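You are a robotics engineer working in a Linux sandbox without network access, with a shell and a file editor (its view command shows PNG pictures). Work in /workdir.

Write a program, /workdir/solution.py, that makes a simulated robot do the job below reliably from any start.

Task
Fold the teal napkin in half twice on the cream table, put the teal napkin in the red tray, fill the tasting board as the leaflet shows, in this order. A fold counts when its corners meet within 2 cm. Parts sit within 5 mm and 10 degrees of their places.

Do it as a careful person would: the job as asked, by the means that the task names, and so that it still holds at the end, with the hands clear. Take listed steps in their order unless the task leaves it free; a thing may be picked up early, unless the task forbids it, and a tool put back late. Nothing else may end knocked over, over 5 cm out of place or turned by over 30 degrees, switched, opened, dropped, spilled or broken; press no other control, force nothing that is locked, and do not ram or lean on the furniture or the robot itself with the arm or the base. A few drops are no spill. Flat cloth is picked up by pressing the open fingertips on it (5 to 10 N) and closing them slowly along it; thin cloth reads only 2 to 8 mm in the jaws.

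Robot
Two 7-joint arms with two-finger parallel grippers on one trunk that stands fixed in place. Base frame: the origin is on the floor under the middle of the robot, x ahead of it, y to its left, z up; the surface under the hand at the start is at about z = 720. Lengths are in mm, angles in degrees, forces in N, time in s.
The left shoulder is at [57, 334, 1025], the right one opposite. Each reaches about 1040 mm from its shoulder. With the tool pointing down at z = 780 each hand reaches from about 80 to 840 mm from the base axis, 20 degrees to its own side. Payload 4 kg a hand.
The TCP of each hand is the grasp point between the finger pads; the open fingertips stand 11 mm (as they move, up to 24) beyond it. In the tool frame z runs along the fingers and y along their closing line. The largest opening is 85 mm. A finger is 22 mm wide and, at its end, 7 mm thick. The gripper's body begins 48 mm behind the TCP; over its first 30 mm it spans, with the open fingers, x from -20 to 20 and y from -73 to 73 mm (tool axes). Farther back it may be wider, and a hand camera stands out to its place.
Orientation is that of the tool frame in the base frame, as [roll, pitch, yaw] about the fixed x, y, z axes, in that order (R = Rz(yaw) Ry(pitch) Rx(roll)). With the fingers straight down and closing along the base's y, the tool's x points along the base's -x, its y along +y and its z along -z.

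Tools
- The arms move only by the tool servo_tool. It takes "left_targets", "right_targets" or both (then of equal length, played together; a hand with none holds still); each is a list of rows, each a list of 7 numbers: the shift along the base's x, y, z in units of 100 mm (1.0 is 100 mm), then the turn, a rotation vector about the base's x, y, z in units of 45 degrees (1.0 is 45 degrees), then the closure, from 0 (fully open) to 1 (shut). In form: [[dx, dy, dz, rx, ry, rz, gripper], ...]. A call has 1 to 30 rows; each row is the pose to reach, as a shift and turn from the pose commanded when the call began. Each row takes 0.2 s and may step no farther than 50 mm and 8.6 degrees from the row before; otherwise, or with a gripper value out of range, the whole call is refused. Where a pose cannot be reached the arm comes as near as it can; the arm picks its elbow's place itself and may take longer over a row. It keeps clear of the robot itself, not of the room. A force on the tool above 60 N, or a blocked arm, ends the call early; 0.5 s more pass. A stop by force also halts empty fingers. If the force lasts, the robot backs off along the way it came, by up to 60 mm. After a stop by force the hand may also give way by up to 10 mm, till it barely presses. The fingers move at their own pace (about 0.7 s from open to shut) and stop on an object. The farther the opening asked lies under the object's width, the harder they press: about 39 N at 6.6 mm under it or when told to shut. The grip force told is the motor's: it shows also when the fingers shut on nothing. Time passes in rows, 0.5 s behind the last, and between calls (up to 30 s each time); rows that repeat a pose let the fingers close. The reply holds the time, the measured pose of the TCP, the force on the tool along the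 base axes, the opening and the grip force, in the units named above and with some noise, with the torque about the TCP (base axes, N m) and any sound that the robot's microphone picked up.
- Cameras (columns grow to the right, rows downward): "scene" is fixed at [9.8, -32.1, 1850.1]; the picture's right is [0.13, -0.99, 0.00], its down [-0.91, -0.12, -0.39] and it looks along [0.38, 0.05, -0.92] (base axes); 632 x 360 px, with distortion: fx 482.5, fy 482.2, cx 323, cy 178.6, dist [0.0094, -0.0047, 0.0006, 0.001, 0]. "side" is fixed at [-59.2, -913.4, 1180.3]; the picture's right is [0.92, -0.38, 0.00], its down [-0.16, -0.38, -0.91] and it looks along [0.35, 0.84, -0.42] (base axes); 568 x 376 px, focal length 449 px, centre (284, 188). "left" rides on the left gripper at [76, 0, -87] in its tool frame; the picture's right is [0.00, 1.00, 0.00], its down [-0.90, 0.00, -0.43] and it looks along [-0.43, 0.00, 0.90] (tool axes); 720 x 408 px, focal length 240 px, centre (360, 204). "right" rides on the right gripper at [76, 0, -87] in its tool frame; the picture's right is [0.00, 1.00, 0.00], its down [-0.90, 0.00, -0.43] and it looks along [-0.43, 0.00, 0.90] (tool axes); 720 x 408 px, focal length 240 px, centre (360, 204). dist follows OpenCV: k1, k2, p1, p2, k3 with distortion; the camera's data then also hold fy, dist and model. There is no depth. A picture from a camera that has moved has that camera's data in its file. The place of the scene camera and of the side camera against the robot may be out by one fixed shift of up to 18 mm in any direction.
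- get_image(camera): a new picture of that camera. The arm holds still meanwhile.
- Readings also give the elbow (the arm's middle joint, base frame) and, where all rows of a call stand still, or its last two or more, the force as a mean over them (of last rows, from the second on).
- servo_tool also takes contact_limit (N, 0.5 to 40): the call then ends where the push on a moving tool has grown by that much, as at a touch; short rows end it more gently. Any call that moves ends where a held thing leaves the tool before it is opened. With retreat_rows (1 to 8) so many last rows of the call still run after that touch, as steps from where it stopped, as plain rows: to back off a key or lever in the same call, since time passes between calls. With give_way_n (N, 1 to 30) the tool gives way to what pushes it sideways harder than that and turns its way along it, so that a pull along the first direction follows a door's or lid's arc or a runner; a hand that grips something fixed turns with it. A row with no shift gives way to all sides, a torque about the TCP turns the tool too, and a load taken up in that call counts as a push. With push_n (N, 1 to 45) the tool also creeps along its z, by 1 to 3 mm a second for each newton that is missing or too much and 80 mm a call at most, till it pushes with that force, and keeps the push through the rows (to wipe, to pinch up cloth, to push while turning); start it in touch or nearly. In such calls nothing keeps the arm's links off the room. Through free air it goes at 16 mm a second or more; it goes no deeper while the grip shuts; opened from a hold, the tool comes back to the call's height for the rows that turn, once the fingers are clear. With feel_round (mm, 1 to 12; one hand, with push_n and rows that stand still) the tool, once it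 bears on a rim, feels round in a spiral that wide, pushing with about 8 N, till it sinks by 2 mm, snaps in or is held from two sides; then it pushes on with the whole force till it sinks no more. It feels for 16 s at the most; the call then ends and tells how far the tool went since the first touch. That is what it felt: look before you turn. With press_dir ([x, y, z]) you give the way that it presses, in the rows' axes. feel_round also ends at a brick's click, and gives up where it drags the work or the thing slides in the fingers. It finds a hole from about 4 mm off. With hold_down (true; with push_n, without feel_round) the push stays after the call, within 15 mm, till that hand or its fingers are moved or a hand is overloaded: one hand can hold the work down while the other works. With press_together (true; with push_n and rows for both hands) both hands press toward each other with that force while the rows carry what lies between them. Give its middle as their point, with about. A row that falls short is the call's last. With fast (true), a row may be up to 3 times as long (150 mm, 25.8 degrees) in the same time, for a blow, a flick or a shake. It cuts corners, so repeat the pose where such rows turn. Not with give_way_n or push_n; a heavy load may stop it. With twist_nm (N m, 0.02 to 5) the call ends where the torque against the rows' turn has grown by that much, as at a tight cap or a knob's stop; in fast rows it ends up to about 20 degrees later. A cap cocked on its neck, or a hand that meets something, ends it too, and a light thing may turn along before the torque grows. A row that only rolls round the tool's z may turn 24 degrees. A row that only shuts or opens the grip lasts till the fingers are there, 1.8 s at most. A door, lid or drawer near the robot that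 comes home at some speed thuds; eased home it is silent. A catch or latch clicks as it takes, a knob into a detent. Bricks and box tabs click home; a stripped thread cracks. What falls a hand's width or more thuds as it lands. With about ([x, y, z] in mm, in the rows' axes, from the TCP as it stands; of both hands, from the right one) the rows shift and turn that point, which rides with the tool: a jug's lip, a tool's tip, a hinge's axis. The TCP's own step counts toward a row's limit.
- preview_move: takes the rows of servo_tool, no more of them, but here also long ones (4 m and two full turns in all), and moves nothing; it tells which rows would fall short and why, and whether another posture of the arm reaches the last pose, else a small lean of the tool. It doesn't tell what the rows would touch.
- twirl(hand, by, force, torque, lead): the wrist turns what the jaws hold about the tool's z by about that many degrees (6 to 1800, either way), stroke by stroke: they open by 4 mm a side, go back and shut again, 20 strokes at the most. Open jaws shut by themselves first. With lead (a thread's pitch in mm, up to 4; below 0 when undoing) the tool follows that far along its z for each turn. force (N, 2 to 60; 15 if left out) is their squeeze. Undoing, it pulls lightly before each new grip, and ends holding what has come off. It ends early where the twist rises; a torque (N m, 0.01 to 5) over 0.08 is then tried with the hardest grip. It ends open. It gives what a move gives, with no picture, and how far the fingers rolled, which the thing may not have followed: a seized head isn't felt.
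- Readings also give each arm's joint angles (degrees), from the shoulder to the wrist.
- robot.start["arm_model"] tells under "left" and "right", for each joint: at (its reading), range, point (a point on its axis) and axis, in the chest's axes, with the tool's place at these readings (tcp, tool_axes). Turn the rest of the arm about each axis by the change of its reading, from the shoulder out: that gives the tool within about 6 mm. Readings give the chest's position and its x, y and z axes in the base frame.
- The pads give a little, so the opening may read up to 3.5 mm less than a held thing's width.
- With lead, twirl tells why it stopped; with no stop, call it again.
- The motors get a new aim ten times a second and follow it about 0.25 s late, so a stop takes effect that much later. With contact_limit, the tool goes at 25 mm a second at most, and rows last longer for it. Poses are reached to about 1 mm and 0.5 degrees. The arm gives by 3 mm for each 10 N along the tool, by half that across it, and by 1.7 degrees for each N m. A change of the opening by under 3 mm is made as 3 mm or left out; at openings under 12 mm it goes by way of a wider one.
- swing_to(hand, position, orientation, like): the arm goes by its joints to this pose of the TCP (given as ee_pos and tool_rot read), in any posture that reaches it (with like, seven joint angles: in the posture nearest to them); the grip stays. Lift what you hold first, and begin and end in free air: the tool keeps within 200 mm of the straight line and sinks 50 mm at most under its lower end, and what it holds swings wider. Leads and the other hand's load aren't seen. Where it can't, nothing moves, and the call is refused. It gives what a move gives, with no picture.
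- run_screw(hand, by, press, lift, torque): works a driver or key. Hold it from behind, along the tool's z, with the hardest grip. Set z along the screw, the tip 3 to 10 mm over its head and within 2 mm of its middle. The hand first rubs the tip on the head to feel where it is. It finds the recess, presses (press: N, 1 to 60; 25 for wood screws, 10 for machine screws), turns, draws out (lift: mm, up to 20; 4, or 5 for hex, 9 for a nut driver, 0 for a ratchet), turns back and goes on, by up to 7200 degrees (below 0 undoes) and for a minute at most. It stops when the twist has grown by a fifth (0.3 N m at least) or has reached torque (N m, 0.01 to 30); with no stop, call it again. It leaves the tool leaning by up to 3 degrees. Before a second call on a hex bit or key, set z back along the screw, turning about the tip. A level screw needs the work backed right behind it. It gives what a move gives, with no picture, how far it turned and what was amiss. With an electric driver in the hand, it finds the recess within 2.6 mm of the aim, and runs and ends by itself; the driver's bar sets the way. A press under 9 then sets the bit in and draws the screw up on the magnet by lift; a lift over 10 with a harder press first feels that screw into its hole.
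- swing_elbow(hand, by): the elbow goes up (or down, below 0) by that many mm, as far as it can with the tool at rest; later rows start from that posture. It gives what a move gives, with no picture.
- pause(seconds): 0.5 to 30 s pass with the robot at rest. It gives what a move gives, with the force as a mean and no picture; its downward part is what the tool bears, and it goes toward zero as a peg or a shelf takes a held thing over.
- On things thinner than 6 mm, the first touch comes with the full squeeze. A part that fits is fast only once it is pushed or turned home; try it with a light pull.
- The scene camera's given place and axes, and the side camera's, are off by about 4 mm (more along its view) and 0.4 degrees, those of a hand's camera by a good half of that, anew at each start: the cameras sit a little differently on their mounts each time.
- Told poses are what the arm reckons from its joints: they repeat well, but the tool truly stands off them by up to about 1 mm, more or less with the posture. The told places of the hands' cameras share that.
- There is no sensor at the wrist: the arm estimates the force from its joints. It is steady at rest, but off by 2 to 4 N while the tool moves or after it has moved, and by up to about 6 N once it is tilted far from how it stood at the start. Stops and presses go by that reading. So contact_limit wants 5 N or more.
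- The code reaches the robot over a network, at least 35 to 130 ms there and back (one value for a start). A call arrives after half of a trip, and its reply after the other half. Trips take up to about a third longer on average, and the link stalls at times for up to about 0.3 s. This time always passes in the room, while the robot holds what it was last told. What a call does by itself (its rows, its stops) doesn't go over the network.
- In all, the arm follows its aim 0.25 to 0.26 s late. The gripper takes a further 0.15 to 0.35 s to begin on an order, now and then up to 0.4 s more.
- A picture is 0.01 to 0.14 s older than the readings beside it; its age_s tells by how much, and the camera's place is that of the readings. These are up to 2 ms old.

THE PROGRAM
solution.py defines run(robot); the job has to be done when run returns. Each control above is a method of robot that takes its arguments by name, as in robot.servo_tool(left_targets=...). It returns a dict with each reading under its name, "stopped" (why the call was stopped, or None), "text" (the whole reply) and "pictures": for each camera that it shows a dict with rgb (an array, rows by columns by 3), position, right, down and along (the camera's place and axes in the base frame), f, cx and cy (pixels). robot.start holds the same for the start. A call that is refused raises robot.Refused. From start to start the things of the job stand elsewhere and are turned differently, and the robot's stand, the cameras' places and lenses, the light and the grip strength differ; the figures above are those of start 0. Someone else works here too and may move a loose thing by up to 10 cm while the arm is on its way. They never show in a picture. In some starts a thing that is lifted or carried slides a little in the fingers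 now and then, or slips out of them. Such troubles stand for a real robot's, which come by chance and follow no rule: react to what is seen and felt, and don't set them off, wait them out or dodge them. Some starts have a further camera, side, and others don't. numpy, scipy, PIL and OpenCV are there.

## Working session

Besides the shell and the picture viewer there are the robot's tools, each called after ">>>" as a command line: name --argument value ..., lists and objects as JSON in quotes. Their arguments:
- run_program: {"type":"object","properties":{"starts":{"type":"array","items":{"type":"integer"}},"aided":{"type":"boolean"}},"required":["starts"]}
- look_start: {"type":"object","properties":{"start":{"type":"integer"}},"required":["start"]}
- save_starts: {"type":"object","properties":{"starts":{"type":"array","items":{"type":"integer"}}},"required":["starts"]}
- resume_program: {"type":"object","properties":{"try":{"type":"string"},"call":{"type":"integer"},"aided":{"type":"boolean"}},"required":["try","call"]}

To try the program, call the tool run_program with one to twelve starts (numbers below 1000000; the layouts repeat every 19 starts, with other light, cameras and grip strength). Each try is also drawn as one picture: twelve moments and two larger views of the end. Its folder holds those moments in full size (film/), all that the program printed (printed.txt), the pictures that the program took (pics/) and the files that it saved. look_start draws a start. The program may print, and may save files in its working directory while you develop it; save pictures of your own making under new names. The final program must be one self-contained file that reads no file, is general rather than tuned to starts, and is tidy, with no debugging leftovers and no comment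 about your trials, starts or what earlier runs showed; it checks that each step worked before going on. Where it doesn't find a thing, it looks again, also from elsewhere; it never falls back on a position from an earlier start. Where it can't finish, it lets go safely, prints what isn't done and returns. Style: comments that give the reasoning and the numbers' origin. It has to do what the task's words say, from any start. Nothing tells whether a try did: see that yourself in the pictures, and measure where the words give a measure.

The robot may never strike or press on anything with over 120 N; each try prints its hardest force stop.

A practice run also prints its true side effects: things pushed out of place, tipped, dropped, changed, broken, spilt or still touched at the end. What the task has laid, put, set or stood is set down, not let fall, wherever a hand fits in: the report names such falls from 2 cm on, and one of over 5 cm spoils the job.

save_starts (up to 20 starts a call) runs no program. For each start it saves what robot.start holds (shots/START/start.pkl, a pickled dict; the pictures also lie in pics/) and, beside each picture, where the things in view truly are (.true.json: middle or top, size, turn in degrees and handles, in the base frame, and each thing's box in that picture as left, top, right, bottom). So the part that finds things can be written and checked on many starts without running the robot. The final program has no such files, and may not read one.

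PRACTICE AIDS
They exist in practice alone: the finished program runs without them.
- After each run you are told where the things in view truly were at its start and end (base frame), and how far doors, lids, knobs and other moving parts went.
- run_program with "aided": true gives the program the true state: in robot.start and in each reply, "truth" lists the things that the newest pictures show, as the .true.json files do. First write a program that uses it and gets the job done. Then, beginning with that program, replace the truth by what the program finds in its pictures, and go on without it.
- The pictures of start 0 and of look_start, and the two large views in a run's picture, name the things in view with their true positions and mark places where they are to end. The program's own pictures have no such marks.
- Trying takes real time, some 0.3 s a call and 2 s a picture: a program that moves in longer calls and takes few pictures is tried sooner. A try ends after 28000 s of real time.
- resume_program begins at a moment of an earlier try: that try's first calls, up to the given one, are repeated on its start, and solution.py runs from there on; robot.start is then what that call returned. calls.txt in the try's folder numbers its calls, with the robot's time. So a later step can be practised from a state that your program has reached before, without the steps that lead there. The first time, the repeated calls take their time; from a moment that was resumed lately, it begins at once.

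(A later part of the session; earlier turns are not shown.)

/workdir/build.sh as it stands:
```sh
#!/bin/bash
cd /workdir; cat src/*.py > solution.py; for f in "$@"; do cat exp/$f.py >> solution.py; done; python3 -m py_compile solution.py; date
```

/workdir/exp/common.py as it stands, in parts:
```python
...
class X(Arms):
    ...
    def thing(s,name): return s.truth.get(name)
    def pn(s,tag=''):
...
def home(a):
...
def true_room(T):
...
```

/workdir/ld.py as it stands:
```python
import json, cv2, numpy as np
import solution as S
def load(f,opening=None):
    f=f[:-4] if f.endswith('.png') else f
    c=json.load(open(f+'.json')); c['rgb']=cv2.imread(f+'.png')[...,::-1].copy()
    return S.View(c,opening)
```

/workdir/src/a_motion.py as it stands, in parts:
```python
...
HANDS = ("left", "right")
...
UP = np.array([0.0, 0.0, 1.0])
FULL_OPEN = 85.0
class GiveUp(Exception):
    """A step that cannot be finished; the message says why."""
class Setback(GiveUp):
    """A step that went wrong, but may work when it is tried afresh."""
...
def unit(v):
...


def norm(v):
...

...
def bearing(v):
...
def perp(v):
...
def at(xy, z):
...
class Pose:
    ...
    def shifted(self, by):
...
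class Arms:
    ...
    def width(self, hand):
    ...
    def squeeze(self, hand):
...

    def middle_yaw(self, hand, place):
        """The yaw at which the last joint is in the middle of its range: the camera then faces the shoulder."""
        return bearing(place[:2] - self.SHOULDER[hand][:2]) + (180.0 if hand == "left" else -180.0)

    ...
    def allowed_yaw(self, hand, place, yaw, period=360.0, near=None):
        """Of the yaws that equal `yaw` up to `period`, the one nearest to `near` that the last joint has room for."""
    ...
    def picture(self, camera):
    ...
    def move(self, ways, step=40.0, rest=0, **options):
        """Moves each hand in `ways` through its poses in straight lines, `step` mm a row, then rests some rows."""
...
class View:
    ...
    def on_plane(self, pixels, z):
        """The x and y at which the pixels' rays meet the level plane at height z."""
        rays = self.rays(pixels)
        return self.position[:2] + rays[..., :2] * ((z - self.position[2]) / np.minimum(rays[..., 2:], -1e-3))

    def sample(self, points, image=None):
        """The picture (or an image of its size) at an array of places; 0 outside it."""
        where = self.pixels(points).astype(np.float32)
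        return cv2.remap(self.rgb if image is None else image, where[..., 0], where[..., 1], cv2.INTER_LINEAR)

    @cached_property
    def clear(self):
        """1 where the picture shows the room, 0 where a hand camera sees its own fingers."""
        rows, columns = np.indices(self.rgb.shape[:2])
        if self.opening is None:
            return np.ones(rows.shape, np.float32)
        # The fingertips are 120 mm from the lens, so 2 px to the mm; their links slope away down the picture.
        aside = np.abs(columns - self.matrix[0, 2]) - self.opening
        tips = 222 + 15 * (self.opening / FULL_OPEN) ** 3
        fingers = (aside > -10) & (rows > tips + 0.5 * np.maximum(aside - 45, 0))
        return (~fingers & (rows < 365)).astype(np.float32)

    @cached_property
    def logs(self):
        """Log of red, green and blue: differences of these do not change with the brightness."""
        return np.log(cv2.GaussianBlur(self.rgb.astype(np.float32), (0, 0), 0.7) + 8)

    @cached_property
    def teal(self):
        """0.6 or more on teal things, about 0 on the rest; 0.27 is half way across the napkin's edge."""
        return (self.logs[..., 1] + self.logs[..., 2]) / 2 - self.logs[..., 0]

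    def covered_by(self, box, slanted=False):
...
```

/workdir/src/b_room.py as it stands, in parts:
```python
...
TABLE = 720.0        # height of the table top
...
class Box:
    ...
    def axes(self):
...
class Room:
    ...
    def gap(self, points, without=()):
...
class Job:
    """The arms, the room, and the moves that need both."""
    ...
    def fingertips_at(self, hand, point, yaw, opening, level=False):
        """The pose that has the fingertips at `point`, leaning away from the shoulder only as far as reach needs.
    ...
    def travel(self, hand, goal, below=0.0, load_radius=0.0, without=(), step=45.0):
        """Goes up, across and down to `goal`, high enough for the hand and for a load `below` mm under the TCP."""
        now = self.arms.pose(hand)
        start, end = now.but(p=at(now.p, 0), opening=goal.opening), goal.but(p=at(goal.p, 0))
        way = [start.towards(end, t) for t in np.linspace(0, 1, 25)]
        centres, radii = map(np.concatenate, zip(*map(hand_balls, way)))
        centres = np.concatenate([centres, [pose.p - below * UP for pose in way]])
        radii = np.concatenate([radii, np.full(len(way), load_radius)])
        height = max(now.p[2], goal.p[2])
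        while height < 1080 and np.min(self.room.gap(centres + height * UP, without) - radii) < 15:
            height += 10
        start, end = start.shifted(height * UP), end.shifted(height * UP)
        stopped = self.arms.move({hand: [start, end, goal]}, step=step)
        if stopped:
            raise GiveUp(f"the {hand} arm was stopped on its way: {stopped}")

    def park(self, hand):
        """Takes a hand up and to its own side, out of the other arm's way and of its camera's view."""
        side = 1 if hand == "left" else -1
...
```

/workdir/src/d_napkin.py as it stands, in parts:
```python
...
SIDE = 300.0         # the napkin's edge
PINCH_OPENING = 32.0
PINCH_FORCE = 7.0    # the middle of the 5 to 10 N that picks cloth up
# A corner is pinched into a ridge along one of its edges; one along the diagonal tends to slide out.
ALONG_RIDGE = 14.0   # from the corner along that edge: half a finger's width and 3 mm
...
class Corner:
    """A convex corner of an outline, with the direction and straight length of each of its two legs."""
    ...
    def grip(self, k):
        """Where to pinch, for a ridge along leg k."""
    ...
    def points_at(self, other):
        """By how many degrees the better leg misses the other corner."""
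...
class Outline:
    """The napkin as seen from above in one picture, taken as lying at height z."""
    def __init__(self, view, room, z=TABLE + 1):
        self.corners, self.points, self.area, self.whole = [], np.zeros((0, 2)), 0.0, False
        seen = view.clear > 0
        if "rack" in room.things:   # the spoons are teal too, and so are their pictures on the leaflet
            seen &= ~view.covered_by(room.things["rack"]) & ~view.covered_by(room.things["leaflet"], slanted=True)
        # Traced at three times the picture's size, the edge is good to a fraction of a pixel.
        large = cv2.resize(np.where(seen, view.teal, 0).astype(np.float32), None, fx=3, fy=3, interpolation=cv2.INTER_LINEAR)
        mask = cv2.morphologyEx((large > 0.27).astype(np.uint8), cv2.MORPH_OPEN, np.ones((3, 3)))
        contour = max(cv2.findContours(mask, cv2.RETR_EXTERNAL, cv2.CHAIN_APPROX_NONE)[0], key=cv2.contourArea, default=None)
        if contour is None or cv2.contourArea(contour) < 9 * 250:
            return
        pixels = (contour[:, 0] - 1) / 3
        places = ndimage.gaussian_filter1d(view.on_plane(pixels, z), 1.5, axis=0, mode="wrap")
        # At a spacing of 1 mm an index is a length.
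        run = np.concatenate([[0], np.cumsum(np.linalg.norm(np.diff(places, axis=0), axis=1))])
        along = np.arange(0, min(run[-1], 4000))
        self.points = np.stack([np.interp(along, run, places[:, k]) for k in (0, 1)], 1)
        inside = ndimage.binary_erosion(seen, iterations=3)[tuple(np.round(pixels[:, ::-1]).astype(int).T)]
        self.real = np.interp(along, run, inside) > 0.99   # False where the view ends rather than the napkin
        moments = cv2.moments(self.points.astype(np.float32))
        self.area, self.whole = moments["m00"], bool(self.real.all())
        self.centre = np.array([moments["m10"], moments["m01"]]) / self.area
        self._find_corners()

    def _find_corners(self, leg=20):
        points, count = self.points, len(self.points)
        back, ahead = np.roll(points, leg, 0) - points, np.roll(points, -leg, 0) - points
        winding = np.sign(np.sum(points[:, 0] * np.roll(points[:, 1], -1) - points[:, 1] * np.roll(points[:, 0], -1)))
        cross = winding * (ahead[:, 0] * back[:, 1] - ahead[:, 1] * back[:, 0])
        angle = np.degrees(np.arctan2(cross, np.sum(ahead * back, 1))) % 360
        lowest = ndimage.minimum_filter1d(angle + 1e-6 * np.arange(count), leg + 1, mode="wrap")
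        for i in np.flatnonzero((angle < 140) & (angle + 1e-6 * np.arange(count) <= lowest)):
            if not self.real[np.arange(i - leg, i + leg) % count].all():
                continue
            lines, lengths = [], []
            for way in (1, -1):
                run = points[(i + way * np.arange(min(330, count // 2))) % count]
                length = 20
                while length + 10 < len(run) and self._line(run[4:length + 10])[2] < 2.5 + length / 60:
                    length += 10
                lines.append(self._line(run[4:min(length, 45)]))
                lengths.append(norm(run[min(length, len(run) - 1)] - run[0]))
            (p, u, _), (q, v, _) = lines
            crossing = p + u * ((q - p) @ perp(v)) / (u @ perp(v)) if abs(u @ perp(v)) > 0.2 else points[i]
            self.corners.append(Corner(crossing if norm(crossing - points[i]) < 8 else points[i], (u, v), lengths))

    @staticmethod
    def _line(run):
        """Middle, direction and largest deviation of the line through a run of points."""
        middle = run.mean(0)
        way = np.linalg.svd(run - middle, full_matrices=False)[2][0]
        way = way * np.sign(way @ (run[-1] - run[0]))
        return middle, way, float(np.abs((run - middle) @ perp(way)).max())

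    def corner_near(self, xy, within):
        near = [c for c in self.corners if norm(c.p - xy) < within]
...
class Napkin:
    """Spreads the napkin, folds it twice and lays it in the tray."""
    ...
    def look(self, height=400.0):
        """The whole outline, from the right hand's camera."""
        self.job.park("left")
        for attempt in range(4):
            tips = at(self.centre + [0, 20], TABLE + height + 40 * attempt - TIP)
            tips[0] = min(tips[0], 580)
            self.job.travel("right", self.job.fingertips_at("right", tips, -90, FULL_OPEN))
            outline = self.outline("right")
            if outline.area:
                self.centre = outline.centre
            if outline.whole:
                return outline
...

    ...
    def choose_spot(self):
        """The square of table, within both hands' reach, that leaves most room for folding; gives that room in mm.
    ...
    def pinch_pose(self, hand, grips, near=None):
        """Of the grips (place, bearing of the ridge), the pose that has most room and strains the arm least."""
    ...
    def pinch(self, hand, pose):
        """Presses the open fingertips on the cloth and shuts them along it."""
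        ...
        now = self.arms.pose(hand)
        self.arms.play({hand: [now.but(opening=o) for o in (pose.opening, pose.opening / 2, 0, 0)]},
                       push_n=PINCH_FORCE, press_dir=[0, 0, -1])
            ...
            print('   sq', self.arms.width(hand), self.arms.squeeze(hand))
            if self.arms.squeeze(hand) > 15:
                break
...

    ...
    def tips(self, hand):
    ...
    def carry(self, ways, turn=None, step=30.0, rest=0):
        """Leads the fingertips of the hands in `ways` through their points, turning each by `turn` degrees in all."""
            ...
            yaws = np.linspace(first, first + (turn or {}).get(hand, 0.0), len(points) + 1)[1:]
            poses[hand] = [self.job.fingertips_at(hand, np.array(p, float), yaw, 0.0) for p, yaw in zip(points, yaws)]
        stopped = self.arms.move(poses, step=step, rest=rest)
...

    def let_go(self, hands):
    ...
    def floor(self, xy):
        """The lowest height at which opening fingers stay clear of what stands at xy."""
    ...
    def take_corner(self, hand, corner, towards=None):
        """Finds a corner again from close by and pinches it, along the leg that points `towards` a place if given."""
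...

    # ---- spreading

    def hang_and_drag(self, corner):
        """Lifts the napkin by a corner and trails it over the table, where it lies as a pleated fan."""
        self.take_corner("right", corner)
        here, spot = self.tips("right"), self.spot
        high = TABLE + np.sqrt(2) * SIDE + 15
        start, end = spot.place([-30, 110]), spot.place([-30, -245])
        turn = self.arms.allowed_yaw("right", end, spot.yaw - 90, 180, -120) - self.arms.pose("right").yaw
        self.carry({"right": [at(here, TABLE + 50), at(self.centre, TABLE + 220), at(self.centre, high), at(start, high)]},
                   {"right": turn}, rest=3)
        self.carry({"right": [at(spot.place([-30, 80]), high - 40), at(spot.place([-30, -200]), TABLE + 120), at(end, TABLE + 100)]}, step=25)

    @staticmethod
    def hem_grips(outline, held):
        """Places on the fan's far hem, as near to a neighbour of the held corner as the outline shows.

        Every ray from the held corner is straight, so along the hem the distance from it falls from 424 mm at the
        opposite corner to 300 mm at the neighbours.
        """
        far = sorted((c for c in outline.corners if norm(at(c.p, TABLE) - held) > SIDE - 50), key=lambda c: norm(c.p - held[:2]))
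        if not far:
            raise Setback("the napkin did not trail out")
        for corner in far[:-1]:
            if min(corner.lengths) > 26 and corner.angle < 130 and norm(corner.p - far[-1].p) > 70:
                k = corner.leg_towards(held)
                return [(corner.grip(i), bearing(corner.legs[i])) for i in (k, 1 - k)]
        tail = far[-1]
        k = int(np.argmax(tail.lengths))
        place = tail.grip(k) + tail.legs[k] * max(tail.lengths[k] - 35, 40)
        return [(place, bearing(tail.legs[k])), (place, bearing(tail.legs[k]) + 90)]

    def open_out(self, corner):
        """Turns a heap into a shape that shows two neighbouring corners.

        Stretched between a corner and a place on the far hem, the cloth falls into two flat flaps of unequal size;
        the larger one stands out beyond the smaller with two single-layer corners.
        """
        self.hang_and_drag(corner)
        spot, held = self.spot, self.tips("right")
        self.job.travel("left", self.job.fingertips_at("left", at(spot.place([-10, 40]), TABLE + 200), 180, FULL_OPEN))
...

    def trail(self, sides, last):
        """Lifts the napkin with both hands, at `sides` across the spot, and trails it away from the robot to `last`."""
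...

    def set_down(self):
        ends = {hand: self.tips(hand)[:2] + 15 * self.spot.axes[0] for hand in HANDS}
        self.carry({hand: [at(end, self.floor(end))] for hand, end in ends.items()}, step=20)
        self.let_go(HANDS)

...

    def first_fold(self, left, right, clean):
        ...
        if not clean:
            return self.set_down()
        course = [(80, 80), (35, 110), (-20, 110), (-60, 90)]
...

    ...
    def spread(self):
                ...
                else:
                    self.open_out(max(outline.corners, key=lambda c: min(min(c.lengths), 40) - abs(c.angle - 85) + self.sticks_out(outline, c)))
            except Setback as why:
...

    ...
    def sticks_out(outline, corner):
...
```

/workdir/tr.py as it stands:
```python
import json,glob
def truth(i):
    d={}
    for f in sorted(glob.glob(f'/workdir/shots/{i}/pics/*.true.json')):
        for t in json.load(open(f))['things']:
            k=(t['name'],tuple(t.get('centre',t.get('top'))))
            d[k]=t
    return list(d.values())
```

View /workdir/runs/009_start14/film.png

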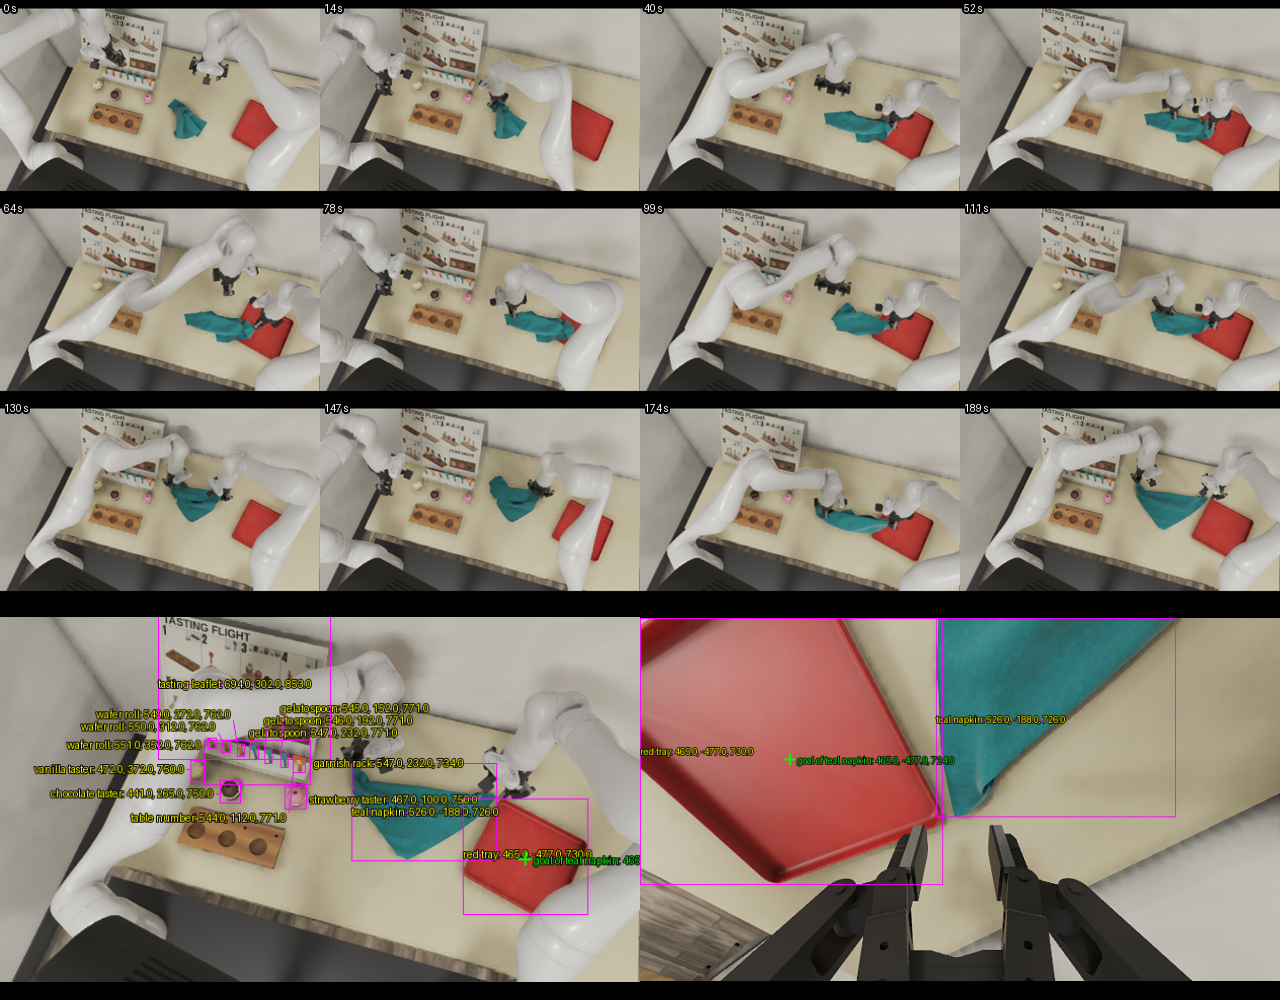

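```bash
cd /workdir; python3 - <<'EOF'
s=open('src/a_motion.py').read()
s=s.replace('''    def middle_yaw(self''','''    def within_reach(self, hand, pose):
        """The pose, drawn towards the shoulder as far as needed."""
        arm = pose.p - self.WRIST_BACK * pose.axes[:, 2] - self.SHOULDER[hand]
        return pose.shifted(-unit(arm) * max(norm(arm) - self.WRIST_RANGE, 0))

    def middle_yaw(self''')
s=s.replace('''            if stopped:
                return stopped
            first = last''','''            if stopped:
                return stopped
            if not options and any(norm(self.pose(hand).p - base[hand].p) > 12 for hand in rows):
                return "the arm fell short of its aim"
            first = last''')
s=s.replace('''        """0.6 or more on teal things, about 0 on the rest; 0.27 is half way across the napkin's edge."""
        return (self.logs[..., 1] + self.logs[..., 2]) / 2 - self.logs[..., 0]
''','''        """About 0.85 on teal things and 0.25 in their sheen; 0.1 on grey ones, 0 on the table."""
        return self.tint @ np.array([-1, 0.5, 0.5], np.float32)
''')
s=s.replace('''    @cached_property
    def teal(self):''','''    @cached_property
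    def tint(self):
        """`logs` less those of the table, which takes out the light's and the camera's colour cast."""
        logs = self.logs[::6, ::6]
        places = self.on_plane(6.0 * np.moveaxis(np.indices(logs.shape[:2])[::-1], 0, -1), TABLE)
        red, blue = logs[..., 0] - logs[..., 1], logs[..., 2] - logs[..., 1]
        cream = (self.clear[::6, ::6] > 0) & (logs[..., 1] > np.log(70)) & (np.abs(red - 0.08) < 0.2) & (blue > -0.55)
        cream &= (np.abs(places[..., 0] - 540) < 270) & (np.abs(places[..., 1]) < 550)
        return self.logs - (np.median(logs[cream], axis=0) if cream.sum() > 30 else np.float32([5.25, 5.2, 5.0]))

    @cached_property
    def teal(self):''')
open('src/a_motion.py','w').write(s)

s=open('src/b_room.py').read()
s=s.replace('''        start, end = start.shifted(height * UP), end.shifted(height * UP)
        stopped = self.arms.move({hand: [start, end, goal]}, step=step)''','''        start, end = (self.arms.within_reach(hand, pose.shifted(height * UP)) for pose in (start, end))
        stopped = self.arms.move({hand: [start, end, goal]}, step=step)''')
s=s.replace('''            raise GiveUp(f"the {hand} arm was stopped''','''            raise Setback(f"the {hand} arm was stopped''')
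open('src/b_room.py','w').write(s)

s=open('src/d_napkin.py').read()
s=s.replace('''        large = cv2.resize(np.where(seen, view.teal, 0).astype(np.float32), None, fx=3, fy=3, interpolation=cv2.INTER_LINEAR)
        mask = cv2.morphologyEx((large > 0.27).astype(np.uint8), cv2.MORPH_OPEN, np.ones((3, 3)))''','''        teal = np.where(seen, view.teal - 0.15 * (view.logs[..., 1] < np.log(55)), 0)   # black is noisy
        large = cv2.resize(teal.astype(np.float32), None, fx=3, fy=3, interpolation=cv2.INTER_LINEAR)
        mask = cv2.morphologyEx((large > 0.24).astype(np.uint8), cv2.MORPH_OPEN, np.ones((5, 5)))
        mask = cv2.morphologyEx(mask, cv2.MORPH_CLOSE, np.ones((5, 5)))''')
a=s.index('    # ---- spreading'); b=s.index('    def trail(self')
s=s[:a]+'''    # ---- spreading

    def hang_and_drag(self, twist):
        """Lets the napkin hang from the right hand, then trails it over the table, where it lies as a pleated fan."""
        here, spot = self.tips("right"), self.spot
        high = TABLE + np.sqrt(2) * SIDE + 5
        start, end = spot.place([-40, 120]), spot.place([-40, -330])
        turn = self.arms.allowed_yaw("right", end, spot.yaw - 90 + twist, 360, -90) - self.arms.pose("right").yaw
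        self.carry({"right": [at(here, here[2] + 50), at(self.centre, TABLE + 220), at(self.centre, high), at(start, high)]},
                   {"right": turn}, rest=3)
        self.carry({"right": [at(spot.place([-40, 70]), high - 35), at(end, TABLE + 55)]}, step=25)
        self.centre = spot.place([-40, -80])

    def look_left(self, over):
        self.job.travel("left", self.job.fingertips_at("left", at(over, TABLE + 200), 180, FULL_OPEN))
        return self.outline("left")

    @staticmethod
    def neighbour_of(outline, held, slack):
        """A cleanly lying corner at the other end of an edge from the corner that is held, or None."""
        held = Corner(held[:2], np.eye(2), (0, 0))
        found = [c for c in outline.corners if abs(norm(c.p - held.p) - SIDE + 20) < 1.5 * slack
                 and abs(c.angle - 90) < slack and c.points_at(held) < slack and min(c.lengths) > 50 - slack]
        return min(found, key=lambda c: abs(c.angle - 90) + c.points_at(held), default=None)

    def hem_grips(self, outline, apex):
        """Places on the fan's far hem, 6 to 12 cm from the tail, where no other layer reaches; the best first.

        Pleats run along rays from the held corner, while a far hem's line passes it at the length of an edge.
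        """
        points, grips = outline.points, []
        far = np.where(outline.real, np.linalg.norm(points - apex, axis=1), 0)
        tail = points[np.argmax(far)]
        for i in range(0, len(points), 5):
            near = np.arange(i - 17, i + 18) % len(points)
            middle, way, bend = Outline.line(points[near])
            outward = perp(way) * np.sign(perp(way) @ (middle - apex))
            reach, apart = (middle - apex) @ outward, norm(middle - tail)
            place = middle - (ALONG_RIDGE - 2) * outward
            if outline.real[near].all() and bend < 2.5 and reach > SIDE - 85 and apart > 45 and self.room.gap(place) > 26 \\
                    and cv2.pointPolygonTest(points.astype(np.float32), tuple(map(float, place)), True) > 8:
                grips.append((abs(apart - 90) + 10 * bend + 0.5 * abs(reach - SIDE + 15), place, bearing(outward), apart))
        grips.sort(key=lambda grip: grip[0])
        print('   tail', far.max().round(), 'hems', [(round(g[0]), g[1].round().tolist(), round(g[3])) for g in grips[:4]])
        return [grip[1:3] for grip in grips[:4]]

    def open_out(self, corner):
        """Starts from one corner, finds a neighbour of it, and trails the napkin flat by the two.

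        Stretched between a corner and a place on the far hem, the cloth falls into two flat flaps of unequal size;
        the larger one stands out beyond the smaller with the neighbour as a single layer.
        """
        spot = self.spot
        self.take_corner("right", corner)
        for twist in (0, 90, -90, 45):
            self.hang_and_drag(twist)
            held = self.tips("right")
            apex = held[:2] - 12 * spot.axes[1]
            outline = self.look_left(spot.place([-20, 70]))
            self.arms.pn('fan')
            neighbour, grips = self.neighbour_of(outline, apex, 14), self.hem_grips(outline, apex)
            if neighbour or grips:
                break
            self.job.park("left")
        else:
            raise Setback("no hem shows in the trailed napkin")
        if not neighbour:
            pose = self.pinch_pose("left", grips)[1]
            self.job.travel("left", pose.shifted(70 * UP))
            self.pinch("left", pose)
            span = norm(self.tips("left") - held)
            print('span', span)
            # The corner beyond the left hand stands out sideways by up to 60 mm.
            self.trail({"left": 85, "right": 85 - span}, 100)
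            self.set_down(["left"])
            held = self.tips("right")
            outline = self.look_left(spot.place([-70, 20]))
            self.arms.pn('tent')
            print('   corners', held.round(), [(c.p.round().tolist(), round(norm(c.p - held[:2])), round(c.angle), np.round(c.lengths).tolist()) for c in outline.corners if c.angle < 125])
            neighbour = self.neighbour_of(outline, held, 25)
            if not neighbour:
                return self.set_down(["right"])
        self.take_corner("left", neighbour, held)
        half = min(norm(self.tips("left") - self.tips("right")), SIDE - 20) / 2
        print('span2', 2 * half)
        self.trail({"left": half, "right": -half}, 115)
        self.set_down(HANDS)

'''+s[b:]
s=s.replace('''    def set_down(self):
        ends = {hand: self.tips(hand)[:2] + 15 * self.spot.axes[0] for hand in HANDS}
        self.carry({hand: [at(end, self.floor(end))] for hand, end in ends.items()}, step=20)
        self.let_go(HANDS)''','''    def set_down(self, hands):
        ends = {hand: self.tips(hand)[:2] + 15 * self.spot.axes[0] for hand in hands}
        self.carry({hand: [at(end, self.floor(end))] for hand, end in ends.items()}, step=20)
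        self.let_go(hands)''')
s=s.replace("return self.set_down()","return self.set_down(HANDS)")
s=s.replace("self._line(","self.line(").replace("def _line(","def line(")
s=s.replace("(pose.opening, pose.opening / 2, 0, 0)]}","(pose.opening, pose.opening / 2, SHUT, SHUT, SHUT)]}")
s=s.replace("if self.arms.squeeze(hand) > 15:","if self.arms.squeeze(hand) > 15 or self.arms.width(hand) < SHUT + 0.6:")
s=s.replace("np.array(p, float), yaw, 0.0)","np.array(p, float), yaw, SHUT)")
s=s.replace("PINCH_OPENING = 32.0","PINCH_OPENING = 32.0\nSHUT = 3.0")
s=s.replace('''self.open_out(max(outline.corners, key=lambda c: min(min(c.lengths), 40) - abs(c.angle - 85) + self.sticks_out(outline, c)))''','''self.open_out(max(outline.corners, key=lambda c: min(min(c.lengths), 35) - max(abs(c.angle - 78), 15) + norm(c.p - outline.centre)))''')
s=s[:s.index("    @staticmethod\n    def sticks_out")].rstrip()+"\n"
s=s.replace("for attempt in range(4):\n            outline = self.look()","for attempt in range(3):\n            outline = self.look()")
open('src/d_napkin.py','w').write(s)
EOF
cat > exp/e4.py <<'EOF'
def run(robot):
    a=X(robot); home(a); a.picture('left'); room=true_room(a.truth); job=Job(a,room); n=Napkin(job)
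    n.centre=np.array(a.thing('teal napkin')['centre'][:2])
    print('gap',n.choose_spot(),n.spot.centre,n.spot.yaw)
    try: n.spread()
    except GiveUp as e: print('GIVEUP',e)
    a.pn('end')
EOF
./build.sh common e4; python3 - <<'EOF'
from ld import *
from tr import truth
import time
for st in range(19):
    T={t['name']:t for t in truth(st)}
    room=S.true_room(T); own=np.array(T['teal napkin']['own_corners'])
    out=[]
    for h in ('right','left'):
        t0=time.process_time()
        v=load(f'shots/{st}/pics/000_{h}',85); o=S.Outline(v,room)
        if o.corners and o.whole:
            c=max(o.corners, key=lambda c: min(min(c.lengths), 35) - max(abs(c.angle - 78), 15) + S.norm(c.p - o.centre))
            out.append((h,np.linalg.norm(own[:,:2]-c.p,axis=1).min().round(),len(o.corners),round(time.process_time()-t0,2)))
    print(st,out)
v=load('runs/009_start12/pics/008_right',32); o=S.Outline(v,S.true_room({t['name']:t for t in truth(12)})); print([(c.p.round(),round(c.angle)) for c in o.corners])
EOF
```

```text
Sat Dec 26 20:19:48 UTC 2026
0 [('right', np.float64(3.0), 5, 0.06), ('left', np.float64(2.0), 5, 0.03)]
1 [('right', np.float64(4.0), 6, 0.03), ('left', np.float64(3.0), 7, 0.03)]
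2 [('right', np.float64(6.0), 6, 0.03)]
3 []
4 [('right', np.float64(58.0), 6, 0.03)]
5 [('right', np.float64(3.0), 5, 0.03)]
6 [('right', np.float64(3.0), 5, 0.03), ('left', np.float64(5.0), 6, 0.03)]
7 [('right', np.float64(55.0), 6, 0.03), ('left', np.float64(9.0), 8, 0.03)]
8 []
9 [('right', np.float64(5.0), 5, 0.03), ('left', np.float64(19.0), 6, 0.03)]
10 [('right', np.float64(4.0), 5, 0.03), ('left', np.float64(5.0), 5, 0.03)]
11 [('right', np.float64(1.0), 5, 0.03)]
12 [('right', np.float64(2.0), 6, 0.03), ('left', np.float64(2.0), 5, 0.03)]
13 []
14 [('left', np.float64(5.0), 8, 0.03)]
15 [('left', np.float64(5.0), 8, 0.03)]
16 [('right', np.float64(3.0), 5, 0.03), ('left', np.float64(5.0), 4, 0.03)]
17 [('right', np.float64(2.0), 5, 0.03)]
18 [('left', np.float64(3.0), 6, 0.03)]
[(array([329., -15.]), 90), (array([ 426., -105.]), 79), (array([499., -77.]), 79), (array([519.,  86.]), 106), (array([462., 108.]), 78)]
```

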